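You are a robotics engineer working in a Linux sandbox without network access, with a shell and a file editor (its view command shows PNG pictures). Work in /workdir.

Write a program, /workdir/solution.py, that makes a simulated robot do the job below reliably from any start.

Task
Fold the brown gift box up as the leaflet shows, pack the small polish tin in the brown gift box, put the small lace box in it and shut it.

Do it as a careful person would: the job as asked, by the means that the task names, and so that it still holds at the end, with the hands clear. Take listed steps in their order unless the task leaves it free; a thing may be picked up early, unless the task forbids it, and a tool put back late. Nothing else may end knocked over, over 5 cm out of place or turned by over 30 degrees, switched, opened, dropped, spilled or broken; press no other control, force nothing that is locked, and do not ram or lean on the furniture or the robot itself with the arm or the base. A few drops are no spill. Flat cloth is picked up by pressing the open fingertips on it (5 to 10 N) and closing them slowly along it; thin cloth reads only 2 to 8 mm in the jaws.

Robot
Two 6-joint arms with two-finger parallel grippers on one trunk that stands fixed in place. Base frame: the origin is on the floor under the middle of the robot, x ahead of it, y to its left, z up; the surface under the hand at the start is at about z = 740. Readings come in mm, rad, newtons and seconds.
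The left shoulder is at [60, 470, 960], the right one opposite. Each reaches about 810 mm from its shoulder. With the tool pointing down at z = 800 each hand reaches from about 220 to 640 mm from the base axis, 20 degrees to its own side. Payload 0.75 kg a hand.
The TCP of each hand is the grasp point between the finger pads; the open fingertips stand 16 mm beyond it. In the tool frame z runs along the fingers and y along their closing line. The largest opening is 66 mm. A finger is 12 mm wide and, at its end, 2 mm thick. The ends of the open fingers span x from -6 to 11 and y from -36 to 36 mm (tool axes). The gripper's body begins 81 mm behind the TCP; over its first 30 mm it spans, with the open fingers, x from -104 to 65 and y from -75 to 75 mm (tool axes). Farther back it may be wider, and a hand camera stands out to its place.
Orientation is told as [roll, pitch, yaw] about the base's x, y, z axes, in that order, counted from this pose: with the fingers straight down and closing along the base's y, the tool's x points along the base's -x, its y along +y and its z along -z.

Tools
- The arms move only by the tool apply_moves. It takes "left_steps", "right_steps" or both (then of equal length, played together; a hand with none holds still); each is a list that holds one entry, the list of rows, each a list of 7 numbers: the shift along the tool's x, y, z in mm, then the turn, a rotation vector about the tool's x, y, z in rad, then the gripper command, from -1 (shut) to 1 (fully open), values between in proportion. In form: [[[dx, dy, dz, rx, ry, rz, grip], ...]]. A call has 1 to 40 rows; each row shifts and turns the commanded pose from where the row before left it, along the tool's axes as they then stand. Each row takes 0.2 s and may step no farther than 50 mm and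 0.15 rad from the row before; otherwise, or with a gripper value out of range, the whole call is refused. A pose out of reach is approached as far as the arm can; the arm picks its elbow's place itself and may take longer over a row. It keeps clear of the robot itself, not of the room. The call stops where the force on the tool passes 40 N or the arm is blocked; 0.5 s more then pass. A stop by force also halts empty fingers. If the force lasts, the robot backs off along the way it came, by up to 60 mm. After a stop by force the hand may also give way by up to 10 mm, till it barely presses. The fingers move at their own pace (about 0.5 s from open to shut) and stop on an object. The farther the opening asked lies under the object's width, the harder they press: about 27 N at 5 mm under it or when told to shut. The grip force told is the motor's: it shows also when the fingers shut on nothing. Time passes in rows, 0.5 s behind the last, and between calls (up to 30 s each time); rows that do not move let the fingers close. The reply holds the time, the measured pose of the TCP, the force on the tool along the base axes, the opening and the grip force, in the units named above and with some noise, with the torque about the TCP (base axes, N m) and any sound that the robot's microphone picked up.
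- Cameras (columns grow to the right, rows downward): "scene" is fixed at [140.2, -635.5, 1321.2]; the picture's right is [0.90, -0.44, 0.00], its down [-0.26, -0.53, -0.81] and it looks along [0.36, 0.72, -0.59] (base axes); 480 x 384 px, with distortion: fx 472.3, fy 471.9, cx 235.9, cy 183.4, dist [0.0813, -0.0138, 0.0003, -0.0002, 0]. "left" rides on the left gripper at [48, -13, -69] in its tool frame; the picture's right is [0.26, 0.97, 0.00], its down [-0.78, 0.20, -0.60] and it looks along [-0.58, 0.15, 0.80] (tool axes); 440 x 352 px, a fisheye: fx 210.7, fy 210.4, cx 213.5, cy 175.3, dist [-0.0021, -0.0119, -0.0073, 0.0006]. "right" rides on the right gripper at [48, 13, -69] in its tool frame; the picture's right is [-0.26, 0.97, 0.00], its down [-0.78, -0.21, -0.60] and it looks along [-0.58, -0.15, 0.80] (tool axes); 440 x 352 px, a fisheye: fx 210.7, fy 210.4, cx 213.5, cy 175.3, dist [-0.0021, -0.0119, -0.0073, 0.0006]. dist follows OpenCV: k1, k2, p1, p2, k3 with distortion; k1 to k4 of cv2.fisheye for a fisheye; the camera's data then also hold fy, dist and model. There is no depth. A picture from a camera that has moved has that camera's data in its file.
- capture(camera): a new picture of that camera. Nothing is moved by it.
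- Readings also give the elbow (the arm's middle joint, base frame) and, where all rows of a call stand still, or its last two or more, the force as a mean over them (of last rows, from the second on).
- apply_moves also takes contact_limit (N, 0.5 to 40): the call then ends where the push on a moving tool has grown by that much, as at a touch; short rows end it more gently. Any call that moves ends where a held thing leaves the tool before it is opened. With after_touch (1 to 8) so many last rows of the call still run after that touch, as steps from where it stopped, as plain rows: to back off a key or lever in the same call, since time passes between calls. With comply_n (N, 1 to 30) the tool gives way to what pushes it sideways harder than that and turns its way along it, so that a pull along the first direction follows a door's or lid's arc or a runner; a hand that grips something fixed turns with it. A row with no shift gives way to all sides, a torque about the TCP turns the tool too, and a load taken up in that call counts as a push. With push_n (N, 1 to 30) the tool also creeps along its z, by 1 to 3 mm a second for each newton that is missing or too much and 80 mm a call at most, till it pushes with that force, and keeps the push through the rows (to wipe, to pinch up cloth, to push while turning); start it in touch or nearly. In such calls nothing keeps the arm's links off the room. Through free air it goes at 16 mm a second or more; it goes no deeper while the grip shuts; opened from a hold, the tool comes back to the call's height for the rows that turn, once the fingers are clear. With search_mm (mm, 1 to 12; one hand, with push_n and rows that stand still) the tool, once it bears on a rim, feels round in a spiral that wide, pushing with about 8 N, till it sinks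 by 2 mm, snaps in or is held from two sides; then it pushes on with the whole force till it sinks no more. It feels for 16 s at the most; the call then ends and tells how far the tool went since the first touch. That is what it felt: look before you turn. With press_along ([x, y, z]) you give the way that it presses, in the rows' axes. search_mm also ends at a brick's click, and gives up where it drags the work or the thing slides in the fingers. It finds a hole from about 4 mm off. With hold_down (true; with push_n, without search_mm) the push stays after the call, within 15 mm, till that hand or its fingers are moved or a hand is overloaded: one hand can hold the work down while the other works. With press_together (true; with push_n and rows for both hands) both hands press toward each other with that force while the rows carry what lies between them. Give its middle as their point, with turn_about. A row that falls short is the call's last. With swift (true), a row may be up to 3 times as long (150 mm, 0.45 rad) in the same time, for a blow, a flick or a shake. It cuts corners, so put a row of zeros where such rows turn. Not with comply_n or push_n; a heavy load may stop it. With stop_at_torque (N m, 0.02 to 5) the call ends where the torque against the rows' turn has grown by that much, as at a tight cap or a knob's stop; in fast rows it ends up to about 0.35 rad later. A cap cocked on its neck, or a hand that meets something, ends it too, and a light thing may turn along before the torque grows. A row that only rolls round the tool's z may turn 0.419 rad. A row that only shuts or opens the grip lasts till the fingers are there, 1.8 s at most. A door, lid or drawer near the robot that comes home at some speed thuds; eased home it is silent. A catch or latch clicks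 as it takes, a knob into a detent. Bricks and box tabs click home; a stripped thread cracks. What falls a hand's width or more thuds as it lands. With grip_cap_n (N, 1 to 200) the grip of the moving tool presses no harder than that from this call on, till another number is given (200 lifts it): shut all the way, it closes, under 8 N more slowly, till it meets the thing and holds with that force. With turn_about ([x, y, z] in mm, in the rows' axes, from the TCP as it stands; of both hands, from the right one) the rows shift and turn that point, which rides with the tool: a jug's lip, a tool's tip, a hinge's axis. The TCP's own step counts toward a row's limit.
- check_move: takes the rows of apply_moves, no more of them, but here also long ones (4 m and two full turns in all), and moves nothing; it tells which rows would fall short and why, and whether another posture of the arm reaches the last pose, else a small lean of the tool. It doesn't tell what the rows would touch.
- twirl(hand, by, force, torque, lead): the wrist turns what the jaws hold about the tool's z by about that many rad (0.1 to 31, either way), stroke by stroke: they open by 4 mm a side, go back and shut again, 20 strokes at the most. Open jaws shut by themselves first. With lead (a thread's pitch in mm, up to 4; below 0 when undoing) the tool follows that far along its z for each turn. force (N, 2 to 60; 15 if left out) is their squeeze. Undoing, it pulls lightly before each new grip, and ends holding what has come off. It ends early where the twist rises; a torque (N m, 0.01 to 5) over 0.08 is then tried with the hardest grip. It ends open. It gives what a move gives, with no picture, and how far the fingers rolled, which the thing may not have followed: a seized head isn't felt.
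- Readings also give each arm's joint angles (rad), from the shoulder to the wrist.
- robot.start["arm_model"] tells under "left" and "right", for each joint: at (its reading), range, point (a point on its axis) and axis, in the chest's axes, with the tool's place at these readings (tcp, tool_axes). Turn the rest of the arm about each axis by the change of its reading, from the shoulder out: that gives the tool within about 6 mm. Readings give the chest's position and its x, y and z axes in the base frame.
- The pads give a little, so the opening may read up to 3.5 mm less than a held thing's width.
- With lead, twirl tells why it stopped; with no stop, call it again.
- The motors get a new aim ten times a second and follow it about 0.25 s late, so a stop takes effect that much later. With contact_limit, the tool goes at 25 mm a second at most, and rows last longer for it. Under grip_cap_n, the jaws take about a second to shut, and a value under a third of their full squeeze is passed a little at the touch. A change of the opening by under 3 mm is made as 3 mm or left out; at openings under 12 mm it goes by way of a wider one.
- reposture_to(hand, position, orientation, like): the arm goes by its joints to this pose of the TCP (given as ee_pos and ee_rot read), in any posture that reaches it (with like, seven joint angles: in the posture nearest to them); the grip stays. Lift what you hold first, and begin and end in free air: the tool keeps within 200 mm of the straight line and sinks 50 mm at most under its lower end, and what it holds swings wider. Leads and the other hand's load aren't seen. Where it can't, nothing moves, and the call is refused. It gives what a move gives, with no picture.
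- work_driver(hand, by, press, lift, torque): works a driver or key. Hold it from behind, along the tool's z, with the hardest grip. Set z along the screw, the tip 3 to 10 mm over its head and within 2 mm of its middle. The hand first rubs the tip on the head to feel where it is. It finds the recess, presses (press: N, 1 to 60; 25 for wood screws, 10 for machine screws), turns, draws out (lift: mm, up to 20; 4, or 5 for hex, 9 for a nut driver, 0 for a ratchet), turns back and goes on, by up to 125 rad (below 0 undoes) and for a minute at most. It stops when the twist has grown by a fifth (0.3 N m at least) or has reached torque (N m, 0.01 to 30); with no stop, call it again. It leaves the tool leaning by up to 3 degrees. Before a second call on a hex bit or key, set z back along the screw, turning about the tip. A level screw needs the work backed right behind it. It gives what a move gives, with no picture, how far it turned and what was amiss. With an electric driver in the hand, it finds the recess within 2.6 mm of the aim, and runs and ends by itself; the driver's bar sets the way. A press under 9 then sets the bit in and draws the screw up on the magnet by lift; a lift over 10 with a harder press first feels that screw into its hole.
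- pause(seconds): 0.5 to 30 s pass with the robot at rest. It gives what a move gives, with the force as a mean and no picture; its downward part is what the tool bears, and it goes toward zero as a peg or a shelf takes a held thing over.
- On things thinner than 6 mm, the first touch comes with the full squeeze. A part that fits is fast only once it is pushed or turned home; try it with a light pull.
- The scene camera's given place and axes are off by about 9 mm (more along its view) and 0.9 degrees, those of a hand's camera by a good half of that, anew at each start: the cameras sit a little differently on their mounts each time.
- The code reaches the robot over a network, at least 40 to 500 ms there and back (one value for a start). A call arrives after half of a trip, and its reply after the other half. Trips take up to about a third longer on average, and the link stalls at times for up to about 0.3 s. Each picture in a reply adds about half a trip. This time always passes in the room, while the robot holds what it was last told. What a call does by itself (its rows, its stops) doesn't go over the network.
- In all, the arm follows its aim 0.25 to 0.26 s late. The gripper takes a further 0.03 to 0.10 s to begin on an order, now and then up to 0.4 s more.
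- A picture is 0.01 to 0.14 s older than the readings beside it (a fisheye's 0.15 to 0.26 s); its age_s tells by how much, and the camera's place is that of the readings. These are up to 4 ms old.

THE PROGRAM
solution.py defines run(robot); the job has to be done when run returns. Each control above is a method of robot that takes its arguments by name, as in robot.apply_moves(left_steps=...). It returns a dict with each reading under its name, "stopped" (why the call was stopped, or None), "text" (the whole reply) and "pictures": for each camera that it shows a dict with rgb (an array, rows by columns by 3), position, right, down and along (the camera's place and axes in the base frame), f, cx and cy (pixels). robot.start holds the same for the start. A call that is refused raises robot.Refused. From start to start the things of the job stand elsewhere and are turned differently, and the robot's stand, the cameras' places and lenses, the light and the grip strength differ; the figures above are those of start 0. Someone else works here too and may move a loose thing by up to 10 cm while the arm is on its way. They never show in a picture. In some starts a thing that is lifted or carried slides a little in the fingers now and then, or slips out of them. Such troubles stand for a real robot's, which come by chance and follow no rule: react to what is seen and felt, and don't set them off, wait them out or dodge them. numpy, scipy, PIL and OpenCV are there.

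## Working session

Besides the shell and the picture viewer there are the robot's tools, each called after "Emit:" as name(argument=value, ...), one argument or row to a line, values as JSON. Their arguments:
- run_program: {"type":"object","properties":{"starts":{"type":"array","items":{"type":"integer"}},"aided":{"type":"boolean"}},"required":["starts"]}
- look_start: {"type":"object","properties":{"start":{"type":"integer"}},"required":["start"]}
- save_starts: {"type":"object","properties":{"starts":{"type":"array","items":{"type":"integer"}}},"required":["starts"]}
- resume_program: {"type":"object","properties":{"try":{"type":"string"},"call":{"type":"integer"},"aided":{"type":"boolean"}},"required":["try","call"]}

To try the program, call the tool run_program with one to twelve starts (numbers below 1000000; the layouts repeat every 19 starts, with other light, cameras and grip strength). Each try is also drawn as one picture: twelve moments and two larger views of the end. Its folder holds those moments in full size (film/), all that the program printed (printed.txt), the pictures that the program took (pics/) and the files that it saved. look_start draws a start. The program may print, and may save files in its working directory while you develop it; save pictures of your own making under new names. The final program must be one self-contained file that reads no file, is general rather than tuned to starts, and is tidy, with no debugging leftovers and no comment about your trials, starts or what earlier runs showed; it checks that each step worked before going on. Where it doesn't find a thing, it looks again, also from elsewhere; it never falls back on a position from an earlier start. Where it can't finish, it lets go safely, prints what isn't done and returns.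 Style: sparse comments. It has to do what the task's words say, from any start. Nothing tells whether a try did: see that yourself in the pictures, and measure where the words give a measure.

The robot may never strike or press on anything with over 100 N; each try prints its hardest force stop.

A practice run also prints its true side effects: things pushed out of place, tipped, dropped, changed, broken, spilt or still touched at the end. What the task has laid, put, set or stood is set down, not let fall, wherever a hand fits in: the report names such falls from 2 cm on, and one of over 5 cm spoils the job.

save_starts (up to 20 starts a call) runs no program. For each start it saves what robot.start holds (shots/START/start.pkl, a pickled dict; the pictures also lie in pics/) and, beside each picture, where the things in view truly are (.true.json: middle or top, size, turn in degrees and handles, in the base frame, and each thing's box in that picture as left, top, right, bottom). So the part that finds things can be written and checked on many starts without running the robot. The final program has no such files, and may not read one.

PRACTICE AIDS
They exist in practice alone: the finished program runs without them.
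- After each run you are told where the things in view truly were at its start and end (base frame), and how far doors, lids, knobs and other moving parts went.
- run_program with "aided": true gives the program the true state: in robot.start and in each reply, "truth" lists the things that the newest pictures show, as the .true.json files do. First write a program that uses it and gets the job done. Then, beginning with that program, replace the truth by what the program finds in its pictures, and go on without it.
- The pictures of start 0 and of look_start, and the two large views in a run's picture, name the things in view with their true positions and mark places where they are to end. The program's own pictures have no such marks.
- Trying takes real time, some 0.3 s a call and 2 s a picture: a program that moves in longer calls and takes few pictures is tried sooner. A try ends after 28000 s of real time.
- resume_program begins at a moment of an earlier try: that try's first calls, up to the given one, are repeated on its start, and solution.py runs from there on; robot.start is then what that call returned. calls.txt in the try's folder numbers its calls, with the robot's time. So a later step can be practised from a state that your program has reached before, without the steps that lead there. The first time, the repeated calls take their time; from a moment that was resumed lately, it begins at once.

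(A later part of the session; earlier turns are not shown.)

```bash
cd /workdir && cat src/g_job.py && cat build.py mk.py
```

```text
# Places (x, y, yaw) of the box where the two arms have most room for each stage.
FOR_SIDES, FOR_FRONT, FOR_FLAP, FOR_LID = (425, -20, 135), (420, 20, 197), (400, 90, 195), (415, 60, 145)
LIFT_PLACES, PUSH_LENGTHS = (0, 25, -25, 45, -45), (25, 50, 75, 100, 130, 160, 200)
EASY = 2.3


def pose_of(box):
    return np.array([box['x'], box['y'], box['yaw']])


def moved(box, pose):
    return box.but(dict(zip(('x', 'y', 'yaw'), pose)))


def apart(a, b):
    """How far two poses of the box are from each other; a degree counts as 2.5 mm."""
    d = np.subtract(a, b)
    return np.hypot(norm(d[..., :2], axis=-1), 2.5 * deg(wrap(rad(d[..., 2]))))


class Job(Packer):
    def __init__(self, robot):
        super().__init__(robot)
        self.place, self.random = None, np.random.default_rng(0)

    def room_for(self, box):
        """How far the box, standing there, keeps from other things, and how safely its weight is on the table."""
        Rs, ts = stacked(box)
        points = np.einsum('nij,nj->ni', Rs[OWNER[::3]], SPOT[::3]) + ts[OWNER[::3]]
        support = inside(self.rims, box.at([(0, 0, 0), (0, LID_CREASE, 0)])) - (56, 6)
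        sunk = [(R, middle - 60 * R[:, 2], half + 60 * UP) for R, middle, half in self.fixtures()]
        return np.r_[distance_to(sunk, points).min(), support]

    def route_to(self, pose):
        """Of many bowed ways to slide the box to a pose, the straightest that touches nothing."""
        here, least = pose_of(self.box), np.minimum(10, self.room_for(self.box) - 2)
        span = np.r_[(pose - here)[:2], deg(wrap(rad(pose[2] - here[2])))]
        t = np.linspace(0, 1, max(9, int(apart(pose, here) / 25)))[:, None]
        bows = np.r_[[(0, 0, 0)], self.random.normal(size=(150, 3)) * (50, 50, 15)]
        for bow in bows[np.argsort(apart(bows, 0))]:
            route = [moved(self.box, p) for p in here + t * span + 4 * t * (1 - t) * bow]
            if all((self.room_for(box) >= least).all() for box in route[1:]):
                return route
        raise Blocked('no clear way for the box')

    def plan_leg(self, pose):
        """The longest part of the way to a pose that one grip can do."""
        route = self.route_to(pose)
        for count in range(len(route), 3, -2):
            with contextlib.suppress(Blocked):
                hand, plan = self.cheapest(self.plan_shift, [route[:count]])
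                return hand, plan, {**plan['bends'], **dict(zip(('x', 'y', 'yaw'), pose_of(route[count - 1])))}
        raise Blocked('nowhere to grip the box')

    def plan_at(self, box, planner, options):
        here, self.box = self.box, box
        try:
            return self.cheapest(planner, *options)
        finally:
            self.box = here

    def best_place(self, place, planner, options, inertia):
        """Weighs the ease of a step against the way there: first about the usual place, then all over the table.

        Gives the pose, and the first leg toward it unless the box had best stay."""
        here = pose_of(self.box)

        def offers(poses):
            poses = onto_table(self.rims, poses, 72)
            return list(zip((np.minimum(apart(poses, place), 150) + apart(poses, here) / 8) / 30, map(tuple, poses)))

        queue = offers(np.r_[place + grid(range(-20, 81, 10), range(-90, 61, 15), range(-24, 25, 6)),
                             self.random.uniform((280, -300, 0), (620, 300, 360), (2500, 3))])
        queue.append(((min(apart(here, place), 150) - inertia) / 30, None))
        best, least, tried = None, np.inf, np.empty((0, 3))
        while queue:
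            queue.sort(key=lambda offer: -offer[0])
            price, pose = queue.pop()
            if price + EASY >= least:
                break
            with contextlib.suppress(Blocked):
                box = moved(self.box, pose or here)
                if pose:
                    far = max(norm(box.at([0, 0, 0]) - arm.shoulder) for arm in self.arm.values()) > 860
                    if far or (apart(tried, pose) < 18).any() or self.room_for(box).min() < 14:
                        continue
                tried = np.r_[tried, [pose or here]]
                total = price + max(self.plan_at(box, planner, options)[1]['cost'], EASY)
                if total < least:
                    best, least = (pose, pose and self.plan_leg(np.array(pose))), total
                if total < least + 1:
                    queue += offers(pose_of(box) + grid((-20, 0, 20), (-20, 0, 20), (-8, 0, 8)))
        self.note('search', len(tried), best and best[0] and np.round(best[0]), round(least, 1))  # dev
        if best is None:
            raise Blocked('there is no place on the table where the arms could do it')
        return best

    def bring(self, place, planner, options, anew):
        """Slides the box to where a step can be done well, and plans the step there."""
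        for _ in range(5):
            place, leg = self.best_place(place, planner, options, 25 if anew else 45)
            if not leg:
                break
            self.note('shift', leg[0], np.round([leg[2][k] for k in ('x', 'y', 'yaw')]), round(leg[1]['cost'], 1))  # dev
            self.act(self.shift, *leg)
            anew = False
        return self.cheapest(planner, *options)

    def ease_of_start(self, box):
        """What it costs to raise the lid of the flat blank there and take hold of it."""
        with contextlib.suppress(Blocked):
            raised = box.but({'lid': 16})
            return self.plan_at(box, self.plan_lift, [LIFT_PLACES])[1]['cost'] + self.plan_at(raised, self.plan_shift, [[[raised]]])[1]['cost']
        return 30 + apart(pose_of(box), FOR_SIDES) / 20

    def plan_nudge(self, hand, azimuth, distance, more):
        """A push, priced by how good a start it leads to, with so many more pushes after it."""
        plan = self.plan_push(hand, azimuth, distance)
        there = self.box.but(plan['after'])
        if (self.room_for(there) < np.minimum(self.room_for(self.box), 14) - 2).any():
            raise Blocked('no room for the blank')
        ease = self.ease_of_start(there)
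        if more and ease > 5:
            with contextlib.suppress(Blocked):
                ease = min(ease, self.plan_at(there, self.plan_nudge, [PUSHED_EDGES, PUSH_LENGTHS, [more - 1]])[1]['cost'])
        return {**plan, 'cost': ease + .5 + plan['cost'] / 3 + distance / 200}

    def nudge(self):
        """Pushes the flat blank to where the hands can get at its lid."""
        for _ in range(4):
            ease = self.ease_of_start(self.box)
            self.note('ease', round(ease, 1))  # dev
            if ease < 6:
                return
            with contextlib.suppress(Blocked):
                hand, plan = self.cheapest(self.plan_nudge, PUSHED_EDGES, PUSH_LENGTHS, [1])
                if plan['cost'] < ease:
                    self.note('push', hand, np.round(list(plan['after'].values())), round(plan['cost'], 1))  # dev
                    self.act(self.push, hand, plan, plan['after'])
                    continue
            return

    def act(self, action, hand, plan, after):
        """Does an action and looks at the outcome; after holds what it ought to change."""
        before, smooth = self.box, True
        try:
            action(hand, plan)
            self.strain = 0
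        except Trouble as why:
            self.strain = min(self.strain + 1, 2) if 'force' in str(why) else 0
            print(f'{action.__name__}: {why}')
            self.note('TROUBLE', str(why)[:110])  # dev
            self.retreat(hand, plan.get('wedged'))
            smooth = False
        self.box = self.box.but({**{k: before[k] for k in ('z', 'rock', *CREASES)}, **after})
        self.home(hand, OTHER[hand])
        others = [before] * bool(after) + [before.but(angles) for angles in plan.get('sprung', ())]
        self.look({k: (-70 if 'ear' in k else 0, 130) for k in after if k in CREASES}, others)
        return smooth

    def attempt(self, planner, action, after, place=None, options=(), anew=False):
        if place:
            hand, plan = self.bring(place, planner, options, anew or place != self.place)
            self.place = place
        else:
            hand, plan = self.cheapest(planner, *options)
        self.note('do', action.__name__, hand, round(plan['cost'], 1))  # dev
        self.act(action, hand, plan, after)

    def step(self, done, *how):
        """Plans and acts till the pictures show that it is done."""
        for count in range(4):
            if not done(self.box):
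                self.attempt(*how, anew=count > 0)
        if not done(self.box):
            raise Trouble('it did not take')

    def start_lid(self):
        if self.box['lid'] < 12:
            self.nudge()
        self.step(lambda box: box['lid'] > 12, self.plan_lift, self.lift_lid, {'lid': 16}, None, [LIFT_PLACES])

    def fold(self, name, place, top, dwell, least, after):
        self.step(lambda box: box[name] > least, lambda hand: self.plan_crease(hand, name, top, dwell), self.crease, after, place)

    def side(self, which):
        self.fold(which + ' side', FOR_SIDES, 165, 28, 84, {which + ' side': 91, which + ' front ear': -25, which + ' back ear': -25})

    def ear(self, name, place):
        side = PANELS[name][0]
        self.step(lambda box: box[name] > 78, self.plan_ear, self.fold_ear, {name: 90, side: self.box[side]}, place, [[name]])

    def front(self):
        self.fold('front wall', FOR_FRONT, 92, 2, 33, {'front wall': 44, 'wall top': 8, 'inner wall': 3})

    def double_wall(self):
        self.step(lambda box: box['front wall'] > 80 and box['wall top'] + box['inner wall'] > 155,
                  self.plan_roll, self.roll, ROLLED, FOR_FRONT, [(40, -40)])

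    def wing(self, which, place):
        self.fold(which + ' lid wing', place, 156, 14, 80, {which + ' lid wing': 98})

    def flap(self):
        self.fold('lid flap', FOR_FLAP, 130, 0, 45, {'lid flap': 56})

    def back(self):
        self.step(lambda box: box['back wall'] > 27, self.plan_back, self.raise_back, {'back wall': 37, 'lid': 12}, FOR_LID, [(1, -1)])

    def pack(self, name):
        def plan_all(_, names):
            return dict(cost=max(self.cheapest(self.plan_carry, [k], [self.berths(k)])[1]['cost'] for k in names))

        if not self.packed(name):
            for names in (list(self.things), [name]):
                with contextlib.suppress(Blocked):
                    self.bring(pose_of(self.box), plan_all, [[names]], False)
                    break
            self.transfer(name, self.berths, self.packed)
        place, _ = self.things.pop(name)
        self.free_sides = (-1,) if self.box.axes()[:, 0] @ (place - self.box.at([0, 0, 0])) > 0 else (1,)

    def close(self):
        """The lid springs open again if its flap is left outside, or is bent too far to spring against the wall."""
        after, deeper = {'back wall': 88, 'lid': 92, 'lid flap': 86}, 0
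        for _ in range(7):
            if slope_of(self.box) < 172:
                self.attempt(self.plan_shut, self.shut, after, FOR_LID, [[deeper]])
            for lower in (0, 2, 4):
                if slope_of(self.box) > (172 if lower else 164):
                    self.attempt(self.plan_latch, self.latch, after, None, [[lower]])
                    if slope_of(self.box) > 177.5 - lower / 2:
                        return
            deeper += -4 if slope_of(self.box) < 150 and self.box['lid flap'] > 69 else 3
        raise Trouble('the lid does not stay shut')

    def transfer(self, name, berths, there):
        """Carries a thing to one of its berths; one that got away is looked for and taken again."""
        for _ in range(6):
            try:
                hand, plan = self.cheapest(self.plan_carry, [name], [berths(name)])
            except Blocked:
                if there(name):
                    return
                raise
            self.note(name, hand, round(plan['cost'], 1), np.round(plan['berth']))  # dev
            if self.act(self.carry, hand, plan, {}) and there(name):
                return
            self.locate(name, self.things[name][0])
            if there(name):
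                return
        raise Trouble(f'the {name} cannot be brought to its place')

    def clear_space(self):
        """Puts aside a thing that lies where the arms work together, or at the very end of their reach."""
        for name in WARES:
            place = self.things[name][0]
            reach = min(norm((place - arm.shoulder)[:2]) for arm in self.arm.values())
            if norm(place - onto_table(self.rims, MIDDLE, 70)) < 200 or reach > 620:
                with contextlib.suppress(Blocked):
                    self.transfer(name, self.lay_bys, lambda name: norm(self.things[name][0] - place) > 110)

    def steps(self):
        return [('finding the things', self.get_bearings),
                ('making room', self.clear_space),
                ('raising the lid', self.start_lid),
                ('making room for the sides', self.clear_space),
                ('folding up the left side', self.side, 'left'),
                ('folding up the right side', self.side, 'right'),
                ('making room for the ears', self.clear_space),
                ('folding in the right front ear', self.ear, 'right front ear', FOR_SIDES),
                ('folding in the left back ear', self.ear, 'left back ear', FOR_SIDES),
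                ('folding in the left front ear', self.ear, 'left front ear', FOR_FRONT),
                ('folding in the right back ear', self.ear, 'right back ear', FOR_FRONT),
                ('folding up the front wall', self.front),
                ('rolling the inner wall over', self.double_wall),
                ('folding the right lid wing', self.wing, 'right', FOR_FLAP),
                ('folding the lid flap', self.flap),
                ('folding the left lid wing', self.wing, 'left', FOR_LID),
                ('raising the back wall', self.back),
                ('packing the tin', self.pack, 'tin'),
                ('packing the lace box', self.pack, 'lace box'),
                ('shutting the box', self.close)]

    def insist(self, what, step, *details):
        """A step that fails is begun once more, after the hands have drawn back and looked again."""
        self.mark(what)  # dev
        try:
            step(*details)
        except (Trouble, self.robot.Refused) as why:
            print(f'{what}: {why}; once more')
            self.note('INSIST', str(why)[:110])  # dev
            self.retreat('left')
            if step != self.get_bearings:
                self.home(*HANDS)
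                self.look()
            step(*details)


def run(robot):
    job = Job(robot)
    steps = job.steps()
    try:
        while steps:
            job.insist(*steps[0])
            del steps[0]
        print('The box is folded, packed and shut.')
    except Exception as why:
        print(f'Stopped: {why}. Not done:', ', '.join(step[0] for step in steps))
            job.retreat('left')
"""src/*.py -> solution.py (self-contained, without the lines marked '# dev')"""
import glob
src=''.join(open(f).read() for f in sorted(glob.glob('/workdir/src/*.py')))
open('/workdir/solution.py','w').write(''.join(l for l in src.splitlines(True) if not l.rstrip().endswith('# dev')))
"""python3 mk.py [run starts(comma list) 'mark' [nsteps [v]]] -> writes the dev solution.py"""
import sys,pickle,glob
H="import sys; sys.path.insert(0,'/workdir')\nfrom dev import *\n@guarded\ndef run(robot):\n"
E="    j.mark('end'); j.snap('scene'); j.note('end')\n"
if len(sys.argv)<2:
    open('solution.py','w').write(H+"    j=job(robot)\n    for step in j.steps(): j.insist(*step)\n"+E)
else:
    RUN,key=int(sys.argv[1]),sys.argv[3]; import os; os.environ['DRY']='1'; from dev import *
    for start in map(int,sys.argv[2].split(',')):
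        M=pickle.load(open(rundir(RUN,start)+'/marks.pkl','rb')); name=[k for k in M if key in k][0]
        print(name,'try',os.path.basename(rundir(RUN,start)),'call',pickle.loads(M[name])[1])
    k=[s[0] for s in Top.steps(Top.__new__(Top))].index(name); n=int(sys.argv[4]) if len(sys.argv)>4 else 99
    open('solution.py','w').write(H+f"    j=job(robot,{RUN},{name!r},robot.n if DRY else int(os.getcwd().split('start')[-1])); j.verbose={len(sys.argv)>5}\n    for step in j.steps()[{k}:{k+n}]: j.insist(*step)\n"+E)
```

```bash
cd /workdir && cat src/a_geom.py src/b_arm.py src/c_move.py
```

```text
"""Folds the gift box, packs the tin and the lace box, and shuts it. Lengths in mm, forces in N."""
import contextlib
import itertools
import re

import cv2
import numpy as np
from scipy.spatial.transform import Rotation

rad, deg, norm = np.radians, np.degrees, np.linalg.norm
HANDS = ('left', 'right')
OTHER = {'left': 'right', 'right': 'left'}
UP = np.array([0., 0, 1])
DOWN = np.diag([-1., 1, -1])
TABLE = 740.


class Trouble(Exception):
    """A step can't be done as things stand."""


class Blocked(Trouble):
    """No pose or way was found; nothing has moved."""


class Short(Trouble):
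    """An arm fell short of its goal, with no force on it."""


def turn(axis, angle):
    angle = np.asarray(angle, float)
    i, j = (axis + 1) % 3, (axis + 2) % 3
    R = np.zeros(angle.shape + (3, 3))
    R[..., axis, axis] = 1
    R[..., i, i] = R[..., j, j] = np.cos(angle)
    R[..., j, i] = np.sin(angle)
    R[..., i, j] = -np.sin(angle)
    return R


def from_vec(v):
    return cv2.Rodrigues(np.array(v, float))[0]


def to_vec(R):
    return Rotation.from_matrix(R).as_rotvec()


def unit(v):
    return np.asarray(v, float) / norm(v)


def wrap(a):
    return (a + np.pi) % (2 * np.pi) - np.pi


def grid(*axes):
    return np.array(list(itertools.product(*axes)), float)


def aim(azimuth, tilt, lean=0., spin=0.):
    """Tool axes for fingers tilted toward an azimuth and leaning across it, in degrees."""
    return turn(2, rad(azimuth)) @ turn(1, -rad(tilt)) @ turn(0, rad(lean)) @ DOWN @ turn(2, rad(spin))


def block(low, high, R=np.eye(3), origin=(0, 0, 0)):
    low, high = np.array(low, float), np.array(high, float)
    return R, R @ (low + high) / 2 + origin, (high - low) / 2


def distance_to(blocks, points):
    columns = np.ascontiguousarray(points.reshape(-1, 3).T, np.float32)
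    d = np.full(columns.shape[1], 999, np.float32)
    for R, middle, half in blocks:
        e = abs(np.float32(R.T) @ columns - np.float32(middle @ R)[:, None]) - np.float32(half)[:, None]
        d = np.minimum(d, np.sqrt((np.maximum(e, 0) ** 2).sum(0)) + np.minimum(e.max(0), 0))
    return d.astype(float).reshape(points.shape[:-1])


# The blank as it lies flat: front wall toward -y, lid toward +y.
CARD = 2.8
LID_CREASE = 114.4


def mirrored(half):
    return half + [(-x, y) for x, y in half[::-1]]


def make_panels():
    """name: (parent, a point of the crease, outward azimuth, outline)"""
    panels = {
        'base': (None, (0, 0), 90, mirrored([(86.6, -66.6), (86.6, 66.6)])),
        'front wall': ('base', (0, -66.6), -90, mirrored([(86.6, -66.6), (86.6, -114.7)])),
        'wall top': ('front wall', (0, -114.7), -90, mirrored([(83, -114.7), (83, -121.3)])),
        'inner wall': ('wall top', (0, -121.3), -90, mirrored([(82.5, -121.3), (80, -167)])),
        'back wall': ('base', (0, 66.6), 90, mirrored([(86.6, 66.6), (86.6, LID_CREASE)])),
        'lid': ('back wall', (0, LID_CREASE), 90, mirrored([(82.1, LID_CREASE), (82.1, 237.3)])),
        'lid flap': ('lid', (0, 237.3), 90, mirrored([(77, 237.3), (66, 277)]))}
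    for name, s in (('right', 1), ('left', -1)):
        def flip(points):
            return [(s * x, y) for x, y in points]
        side = name + ' side'
        panels[side] = ('base', (s * 86.6, 0), 90 - 90 * s, flip([(86.6, -63), (134.3, -63), (134.3, 63), (86.6, 63)]))
        panels[name + ' front ear'] = (side, (s * 111, -63), -90, flip(
            [(89.5, -63), (89.5, -123), (123, -123), (132.5, -105), (132.5, -63)]))
        panels[name + ' back ear'] = (side, (s * 111, 63), 90, flip(
            [(89.5, 63), (89.5, 118), (122, 118), (132.5, 99.5), (132.5, 63)]))
        panels[name + ' lid wing'] = ('lid', (s * 82.1, 189), 90 - 90 * s, flip(
            [(82.1, 119), (88, 121), (100, 129), (111, 142), (121.5, 164), (121.5, 215), (82.1, 229.5)]))
    return {k: (parent, np.array([*at, 0.]), turn(2, rad(out - 90)), np.c_[np.array(line, float), np.zeros(len(line))])
            for k, (parent, at, out, line) in panels.items()}


PANELS = make_panels()
CREASES = [k for k in PANELS if k != 'base']


def length_of(name):
    _, at, axes, line = PANELS[name]
    return ((line - at) @ axes[:, 1]).max()


class Box:
    """Place on the table, rock about the lid's crease, and the creases' angles in degrees."""

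    def __init__(self, x, y, yaw):
        self.v = dict(x=x, y=y, yaw=yaw, z=0., rock=0., roll=0., **{k: 0. for k in CREASES})

    def __getitem__(self, key):
        return self.v[key]

    def but(self, changes):
        box = Box(0, 0, 0)
        box.v = {**self.v, **changes}
        return box

    def axes(self):
        return turn(2, rad(self['yaw']))

    def at(self, point):
        """A point given in the frame of the blank lying flat, z from the table."""
        return np.asarray(point, float) @ self.axes().T + [self['x'], self['y'], TABLE]

    def frames(self):
        R = self.axes() @ turn(0, -rad(self['rock'])) @ turn(1, rad(self['roll']))
        frames = {'base': (R, self.at([0, LID_CREASE, CARD / 2 + self['z']]) - R[:, 1] * LID_CREASE)}
        for name in CREASES:
            parent, at, axes, _ = PANELS[name]
            Rp, tp = frames[parent]
            R = Rp @ axes @ turn(0, rad(self[name])) @ axes.T
            frames[name] = R, tp + Rp @ at - R @ at
        return frames

    def on(self, name, point):
        R, t = self.frames()[name]
        return np.asarray(point, float) @ R.T + t

    def blocks(self, without=()):
        return [block(PANELS[k][3].min(0) - UP * CARD / 2, PANELS[k][3].max(0) + UP * CARD / 2, R, t)
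                for k, (R, t) in self.frames().items() if k not in without]


TIP = np.array([3., 0, 16])
WIDE = 66.
UPPER, FORE, HAND = np.array([60., 0, 300]), 300., 200.
FLANGE = turn(1, -np.pi / 2) @ DOWN
STIFFNESS = np.array([130, 275, 230, 30, 37, 15.])
PLATFORM = block((-300, -700, 600), (183, 700, 843))

# Balls that cover a hand: x, y, z, radius, share of the half opening in y, and slack where it has to come close.
BALLS = np.array(
    [(x, s * y, z, r, s, slack) for s in (1, -1) for x, y, z, r, slack in (
        (3, 2, 10, 4, 22), (-2, 5, -1, 6, 12), (8, 5, -1, 6, 12), (-6, 8.5, -15, 8, 6), (10, 8.5, -15, 8, 6),
        (-10, 14, -35, 11, 0), (13, 14, -35, 11, 0), (-17, 17, -56, 12, 0), (19, 17, -56, 12, 0))]
    + [(0, y, -84, 20, 0, 0) for y in (-57, -28, 0, 28, 57)]
    + [(48, 13, -76, 16, 0, 0), (48, -13, -76, 16, 0, 0), (28, 0, -100, 20, 0, 0), (-78, 0, -100, 31, 0, 0),
       (-45, 0, -108, 22, 0, 0), (0, 0, -122, 38, 0, 0), (0, 0, -165, 32, 0, 0), (0, 0, -200, 36, 0, 0)], float)
FOREARM = np.array([.2, .4, .6])
RADII = np.r_[BALLS[:, 3], 32 + 0 * FOREARM]
SLACK = np.r_[BALLS[:, 5], 0 * FOREARM]


class Arm:
    """One arm's kinematics, and commands that make up for its soft, sticking joints."""

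    def __init__(self, start, hand):
        self.hand = hand
        model = start['arm_model'][hand]
        self.shoulder = np.array(model['point'][1]) + [0, 0, round(start['chest position'][2], -1)]
        self.limits = np.delete(np.array(model['range']), 2, 0)
        self.offset = np.zeros(6)
        self.lag = np.array([[-2.5, 5.5, 0, -3, -3, -2], [2.5, 47.5, 11, 2, 5, 2]]) / 1000
        self.sense = np.zeros(6, int)
        self.read(start)
        self.width = WIDE
        self.settle()

    def read(self, reply):
        R = Rotation.from_euler('xyz', reply[self.hand + '_ee_rot']).as_matrix() @ DOWN
        self.q = self.solve(reply[self.hand + '_ee_pos'] + R @ TIP, R)[0]
        self.opening = reply[self.hand + '_opening']

    def settle(self):
        """The command is the measured pose again, as after a stop."""
        self.wanted, self.sent, self.force = self.q.copy(), self.pose(self.q), np.zeros(3)

    def links(self, q):
        waist = turn(2, -q[0])
        elbow = self.shoulder + waist @ turn(1, q[1]) @ UPPER
        fore = waist @ turn(1, q[1] + q[2] - np.pi / 2)
        wrist = elbow + FORE * fore[:, 0]
        rolled = fore @ turn(0, -q[3])
        R = rolled @ turn(1, q[4]) @ turn(0, -q[5]) @ FLANGE
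        axes = np.array([-UP, waist[:, 1], waist[:, 1], -fore[:, 0], rolled[:, 1], -R[:, 2]])
        return wrist + R @ (TIP + HAND * UP), R, axes, np.array([self.shoulder] * 2 + [elbow] + [wrist] * 3)

    def pose(self, q):
        return self.links(q)[:2]

    def tip(self):
        return self.pose(self.q + self.offset)

    def goal(self):
        return self.pose(self.wanted + self.offset)

    def astray(self):
        return self.tip()[0] - self.goal()[0]

    def solve(self, p, R):
        """Joint angles for the middle of the fingertips, the reach to spare, the elbow and the wrist."""
        wrist = p - R @ (TIP + HAND * UP)
        d = wrist - self.shoulder
        r, z, upper = np.hypot(d[..., 0], d[..., 1]), d[..., 2], norm(UPPER)
        span = np.hypot(r, z)
        a = np.arctan2(r, z) - np.arccos(np.clip((upper ** 2 + span ** 2 - FORE ** 2) / (2 * upper * span), -1, 1))
        b = np.arctan2(r - upper * np.sin(a), z - upper * np.cos(a))
        heading = np.arctan2(d[..., 1], d[..., 0])
        M = np.swapaxes(turn(2, heading) @ turn(1, b - np.pi / 2), -1, -2) @ R @ FLANGE.T
        lift = a - np.arctan2(UPPER[0], UPPER[2])
        q = np.stack([-heading, lift, b - lift, -np.arctan2(M[..., 1, 0], -M[..., 2, 0]),
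                      np.arccos(np.clip(M[..., 0, 0], -1, 1)), -np.arctan2(M[..., 0, 1], M[..., 0, 2])], -1)
        room = np.minimum(q - self.offset - self.limits[:, 0], self.limits[:, 1] - q + self.offset).min(-1)
        spare = np.minimum(np.minimum(600 - span, (room - .03) * 300), (q[..., 4] - .3) * 300)
        elbow = self.shoulder + upper * np.stack([np.sin(a) * np.cos(heading), np.sin(a) * np.sin(heading), np.cos(a)], -1)
        return q, spare, elbow, wrist

    def balls(self, p, R, width):
        local = BALLS[:, :3] - TIP + np.asarray(width, float)[..., None, None] / 2 * BALLS[:, 4:5] * [0, 1, 0]
        _, _, elbow, wrist = self.solve(p, R)
        fore = wrist[..., None, :] + (elbow - wrist)[..., None, :] * FOREARM[:, None]
        return np.concatenate([p[..., None, :] + local @ np.swapaxes(R, -1, -2), fore], -2)

    def trailing(self, q):
        p, R, axes, at = self.links(q)
        masses = ((.8, (at[1] + at[2]) / 2), (.9, (at[2] + at[3]) / 2), (.9, p - 146 * R[:, 2]))
        load = sum(m * axes[1] @ np.cross(c - at[1], -9.81e-3 * UP) for m, c in masses)
        lag = self.lag[self.sense, np.arange(6)]
        lag[1] += (load - 8.7) * (.0015, .0043)[self.sense[1]]
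        return lag

    def row(self, q, width, force):
        p, _, axes, at = self.links(q + self.offset)
        give = np.cross(axes, p - at) / 1000 / STIFFNESS[:, None]
        load, more = give @ force, give @ (force - self.force)
        step = q - self.wanted + .3 * more * (load * more > 0)
        self.sense = np.where(abs(step) > 2e-4, step < 0, self.sense).astype(int)
        self.wanted, self.width, self.force = q, width, force
        command = np.clip(q - self.trailing(q) + load, self.limits[:, 0] + .004, self.limits[:, 1] - .004)
        (p0, R0), (p1, R1) = self.sent, self.pose(command)
        shift, spin = R0.T @ (p1 - R1 @ TIP - p0) + TIP, to_vec(R0.T @ R1)
        share = min(1, 48 / (norm(shift) + 1e-9), .145 / (norm(spin) + 1e-9))
        R1 = R0 @ from_vec(spin * share)
        self.sent = p0 + R0 @ (shift * share - TIP) + R1 @ TIP, R1
        return [*map(float, shift * share), *map(float, spin * share), float(np.clip(2 * width / WIDE - 1, -1, 1))]

    def learn(self):
        error = self.wanted - self.q
        short = (error < 0) == self.sense
        self.lag[self.sense, np.arange(6)] -= np.clip(error, -.02, .02) * np.where(short, .8, .7)
        return np.where(short | (abs(error) < .0015), self.wanted, self.q)


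SIZES = {'tin': np.array([26, 26, 9.5]), 'lace box': np.array([37.5, 21, 9])}


def to(p=None, R=None, width=None, force=None):
    """A waypoint of the fingertips' middle; what is left out stays as it is."""
    return p, R, width, force


def hover(p, R):
    return p + 50 * UP - 50 * R[..., 2]


def clearance(centres, blocks, balls=None, slack=SLACK):
    low = [middle[2] + abs(R[2]) @ half < TABLE + 9 for R, middle, half in blocks]
    d = np.minimum(distance_to(itertools.compress(blocks, low), centres), centres[..., 2] - TABLE) + slack
    d = np.minimum(d, distance_to([b for b, flat in zip(blocks, low) if not flat], centres))
    if balls is not None:
        x, y, z = np.ascontiguousarray(np.moveaxis(centres, -1, 0), np.float32)
        d = np.float32(d)
        for (a, b, c), radius in zip(balls.reshape(-1, 3).tolist(), itertools.cycle(RADII.tolist())):
            d = np.minimum(d, np.sqrt((x - a) ** 2 + (y - b) ** 2 + (z - c) ** 2) - (radius + 4))
    return (d - RADII).min(-1)


class Mover:
    def __init__(self, robot):
        self.robot = robot
        self.arm = {h: Arm(robot.start, h) for h in HANDS}
        self.leaflet, self.clutter, self.things, self.rims = [], [], {}, []
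        self.margin, self.clicks = 55, 0

    def fixtures(self, without=None):
        things = [(S, place + SIZES[k] * UP, SIZES[k]) for k, (place, S) in self.things.items() if k != without]
        return [PLATFORM, *self.leaflet, *self.clutter, *things]

    def heard(self, reply):
        for arm in self.arm.values():
            arm.read(reply)
        self.clicks += reply['text'].count('click')
        return reply

    def send(self, ways, persist=0, **options):
        """Plays each hand's list of joint angles, opening and push.

        A finger that parts from the card may be taken for a loss: persist tells how often to go on then."""
        for first in range(0, max(map(len, ways.values())), 40):
            steps = {h + '_steps': [[self.arm[h].row(*d) for d in way[first:first + 40]]] for h, way in ways.items()}
            reply = self.heard(self.robot.apply_moves(**steps, **options))
            if reply['stopped'] or 'out of reach' in reply['text']:
                for h in HANDS if reply['stopped'] else ways:
                    self.arm[h].settle()
                row = re.search(r'row (\d+).*held thing', reply['stopped'] or '')
                if not (row and persist):
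                    raise Trouble(reply['stopped']) if reply['stopped'] else Short('the arm fell short')
                self.note('persist', row[1])  # dev
                rest = {h: way[first + int(row[1]) - 1:] for h, way in ways.items()}
                for h, way in rest.items():
                    self.arm[h].wanted, _, self.arm[h].force = way[0]
                return self.send(rest, persist - 1, **options)

    def grip(self, hand, width, rows=3, **options):
        self.move({hand: to(width=width)}, 40, rest=rows - 1, **options)

    def move(self, paths, step=20., rest=0, exact=False, **options):
        """Straight lines through each hand's waypoints; step is the length of a row."""
        paths = {h: w if isinstance(w, list) else [w] for h, w in paths.items()}
        now = {h: (*self.arm[h].goal(), self.arm[h].width, self.arm[h].force) for h in paths}
        dense = {h: [] for h in paths}
        for i in range(max(map(len, paths.values()))):
            then = {h: [a if b is None else np.array(b, float) for a, b in zip(now[h], w[min(i, len(w) - 1)])]
                    for h, w in paths.items()}
            n = int(np.ceil(max(max(norm(then[h][0] - now[h][0]) / step, norm(then[h][3] - now[h][3]) / 4, 1e-3,
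                                    norm(to_vec(now[h][1].T @ then[h][1])) / min(.1, step / 100),
                                    abs(then[h][2] - now[h][2]) / (2 * step)) for h in paths)))
            for h in paths:
                (p0, R0, w0, f0), (p1, R1, w1, f1) = now[h], then[h]
                spin = to_vec(R0.T @ R1)
                for t in np.arange(1, n + 1) / n:
                    q, spare = self.arm[h].solve(p0 + (p1 - p0) * t, R0 @ from_vec(spin * t))[:2]
                    if spare < -8:
                        raise Trouble(f'out of the {h} arm\'s reach')
                    dense[h].append((q - self.arm[h].offset, w0 + (w1 - w0) * t, f0 + (f1 - f0) * t))
            now = then
        self.send({h: way + way[-1:] * rest for h, way in dense.items()}, **options)
        if exact:
            self.trim(paths)

    def trim(self, hands):
        """In free air: takes out what the tips are off."""
        for _ in range(2):
            rows = {}
            for h in hands:
                arm = self.arm[h]
                if norm(arm.astray()) > 1.2:
                    q, arm.wanted = arm.wanted, arm.learn()
                    rows[h] = [(q, arm.width, arm.force)]
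            if rows:
                self.send(rows)

    def pause(self, seconds):
        self.heard(self.robot.pause(seconds=seconds))

    def balls_of(self, hand):
        arm = self.arm[hand]
        return arm.balls(*arm.goal(), arm.width)

    def choose(self, hand, ways, Rs, width, liking, blocks, balls=None, without=None, jump=2.7, span=0):
        """Of the ways (each with its tool axes), the one with most reach and room to spare.

        A folded arm is too stiff to press gently: span is the least distance of the wrist from the shoulder."""
        arm = self.arm[hand]
        Rs = Rs[:, None] if Rs.ndim == 3 else Rs
        width = np.broadcast_to(width, ways.shape[:2])
        q, spare, _, wrist = arm.solve(ways, Rs)
        if span:
            spare = np.where(ways[..., 2] < TABLE + 35, np.minimum(spare, norm(wrist - arm.shoulder, axis=-1) - span), spare)
        spare = np.where((abs(np.diff(q, axis=1)) < jump).all((1, 2)), spare.min(1), -1)
        cost = liking + 3 * np.exp(-np.maximum(spare, 0) / 12)
        order = [i for i in np.argsort(cost) if spare[i] > 0 and cost[i] < np.inf]
        best, least = None, np.inf
        for first in range(0, len(order), 100):
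            some = np.array(order[first:first + 100])
            if cost[some[0]] >= least:
                break
            room = clearance(arm.balls(ways[some], Rs[some], width[some]), blocks + self.fixtures(without), balls).min(1)
            total = np.where(room > 0, cost[some] + 4 * np.exp(-np.maximum(room, 0) / 7), np.inf)
            if total.min() < least:
                best, least = some[total.argmin()], total.min()
        if best is None:
            raise Blocked(f'no clear pose for the {hand} hand')
        return best, least

    def travel(self, hand, p, R, width, blocks, rest=0, ask=True):
        """By the joints from one pose in free air to another, over the top if need be."""
        arm = self.arm[hand]
        ends = [arm.goal(), (p, R)]
        other, best = self.balls_of(OTHER[hand]), None
        for lift, back in ((0, 0), (40, 0), (80, 20), (40, 80), (140, 50), (100, 150), (200, 150), (40, 220)):
            between = [(a + lift * UP + back * unit((arm.shoulder - a) * [1, 1, 0]), A) for a, A in ends]
            solved = [arm.solve(*pose) for pose in [ends[0], *between, ends[1]]]
            if min(s[1] for s in solved[1:]) < -8:
                continue
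            way = [solved[0][0]]
            for (a, *_), (b, *_) in zip(solved, solved[1:]):
                n = int(np.ceil(max(abs(b - a)[:3].max() / .06, abs(b - a)[3:].sum() / .13)))
                way += [a + (b - a) * (i + 1) / n for i in range(n)]
            poses = [np.array(x) for x in zip(*map(arm.pose, way))]
            room = clearance(arm.balls(*poses, max(width, arm.width)), blocks + self.fixtures(), other, 0)
            want = np.minimum(self.margin, np.minimum(room[0] + 4 * np.arange(len(way)), room[-1] + 4 * np.arange(len(way))[::-1]))
            risk = (want - room).max()
            if room.min() > min(-6, room[0] - 2) and (best is None or risk < best[0] - 3):
                best = risk, way
                if risk < 1:
                    break
        if best is None:
            if not (ask and self.arm[OTHER[hand]].goal()[0][2] > TABLE + 135 and self.stand_by(OTHER[hand], blocks)):
                raise Blocked(f'no clear way for the {hand} hand')
            return self.travel(hand, p, R, width, blocks, rest, False)
        self.send({hand: [(q - arm.offset, width, np.zeros(3)) for q in best[1][1:] + best[1][-1:] * max(rest, len(best[1]) < 2)]})

    def stand_by(self, hand, blocks):
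        """A hand that is idle high above the table goes over to its own side."""
        arm = self.arm[hand]
        if arm.goal()[0][2] > TABLE + 115:
            self.travel(hand, arm.shoulder * [1, .8, 1] + [290, 0, 60], aim(0, 10), arm.width, blocks, ask=False)
            return True

    def make_way(self, hand, places, axes, width, blocks):
        """The idle hand stands by if this one's poses would come near it."""
        swept = self.arm[hand].balls(np.array(places), np.array(axes), width)
        if clearance(swept, [], self.balls_of(OTHER[hand]), 99).min() < 20:
            self.stand_by(OTHER[hand], blocks)

    def rise(self, *hands):
        paths = {}
        for hand in hands:
            p, R = self.arm[hand].goal()
            paths[hand] = [to(force=np.zeros(3)), to(p + 50 * UP), to(hover(p, R))]
        self.move(paths, 12)

    def retreat(self, first, wedged=None):
        """After a move that went wrong: lets go and draws the hands out, upward unless wedged under a panel."""
        for hand in (first, OTHER[first]):
            arm = self.arm[hand]
            for _ in range(3):
                with contextlib.suppress(Trouble):
                    if arm.opening > 1.5:
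                        self.grip(hand, min(WIDE, arm.opening + 12), 4, grip_cap_n=200)
                    p, R = arm.goal()
                    back = -50 * R[:, 2] * (hand == wedged)
                    way = p + np.array([back, back + max(0, TABLE + 130 - p[2]) * UP])
                    if arm.solve(way, R)[1].min() > -5:
                        self.move({hand: [to(w, force=np.zeros(3)) for w in way]}, 8)
                    else:
                        self.send({hand: [(arm.wanted - [0, .02 * k, 0, 0, 0, 0], arm.width, np.zeros(3)) for k in range(12)]})
                    break
        for hand in HANDS:
            self.anchor(hand)

    def anchor(self, hand):
        """Ties the command to a known pose again; the hand is in free air."""
        arm = self.arm[hand]
        arm.wanted = arm.q.copy()
        p, R = arm.sent = arm.pose(arm.q - arm.trailing(arm.q))
        angles = Rotation.from_matrix(R @ DOWN).as_euler('xyz')
        with contextlib.suppress(self.robot.Refused):
            self.heard(self.robot.reposture_to(hand=hand, position=list(map(float, p - R @ TIP)), orientation=list(map(float, angles))))
```

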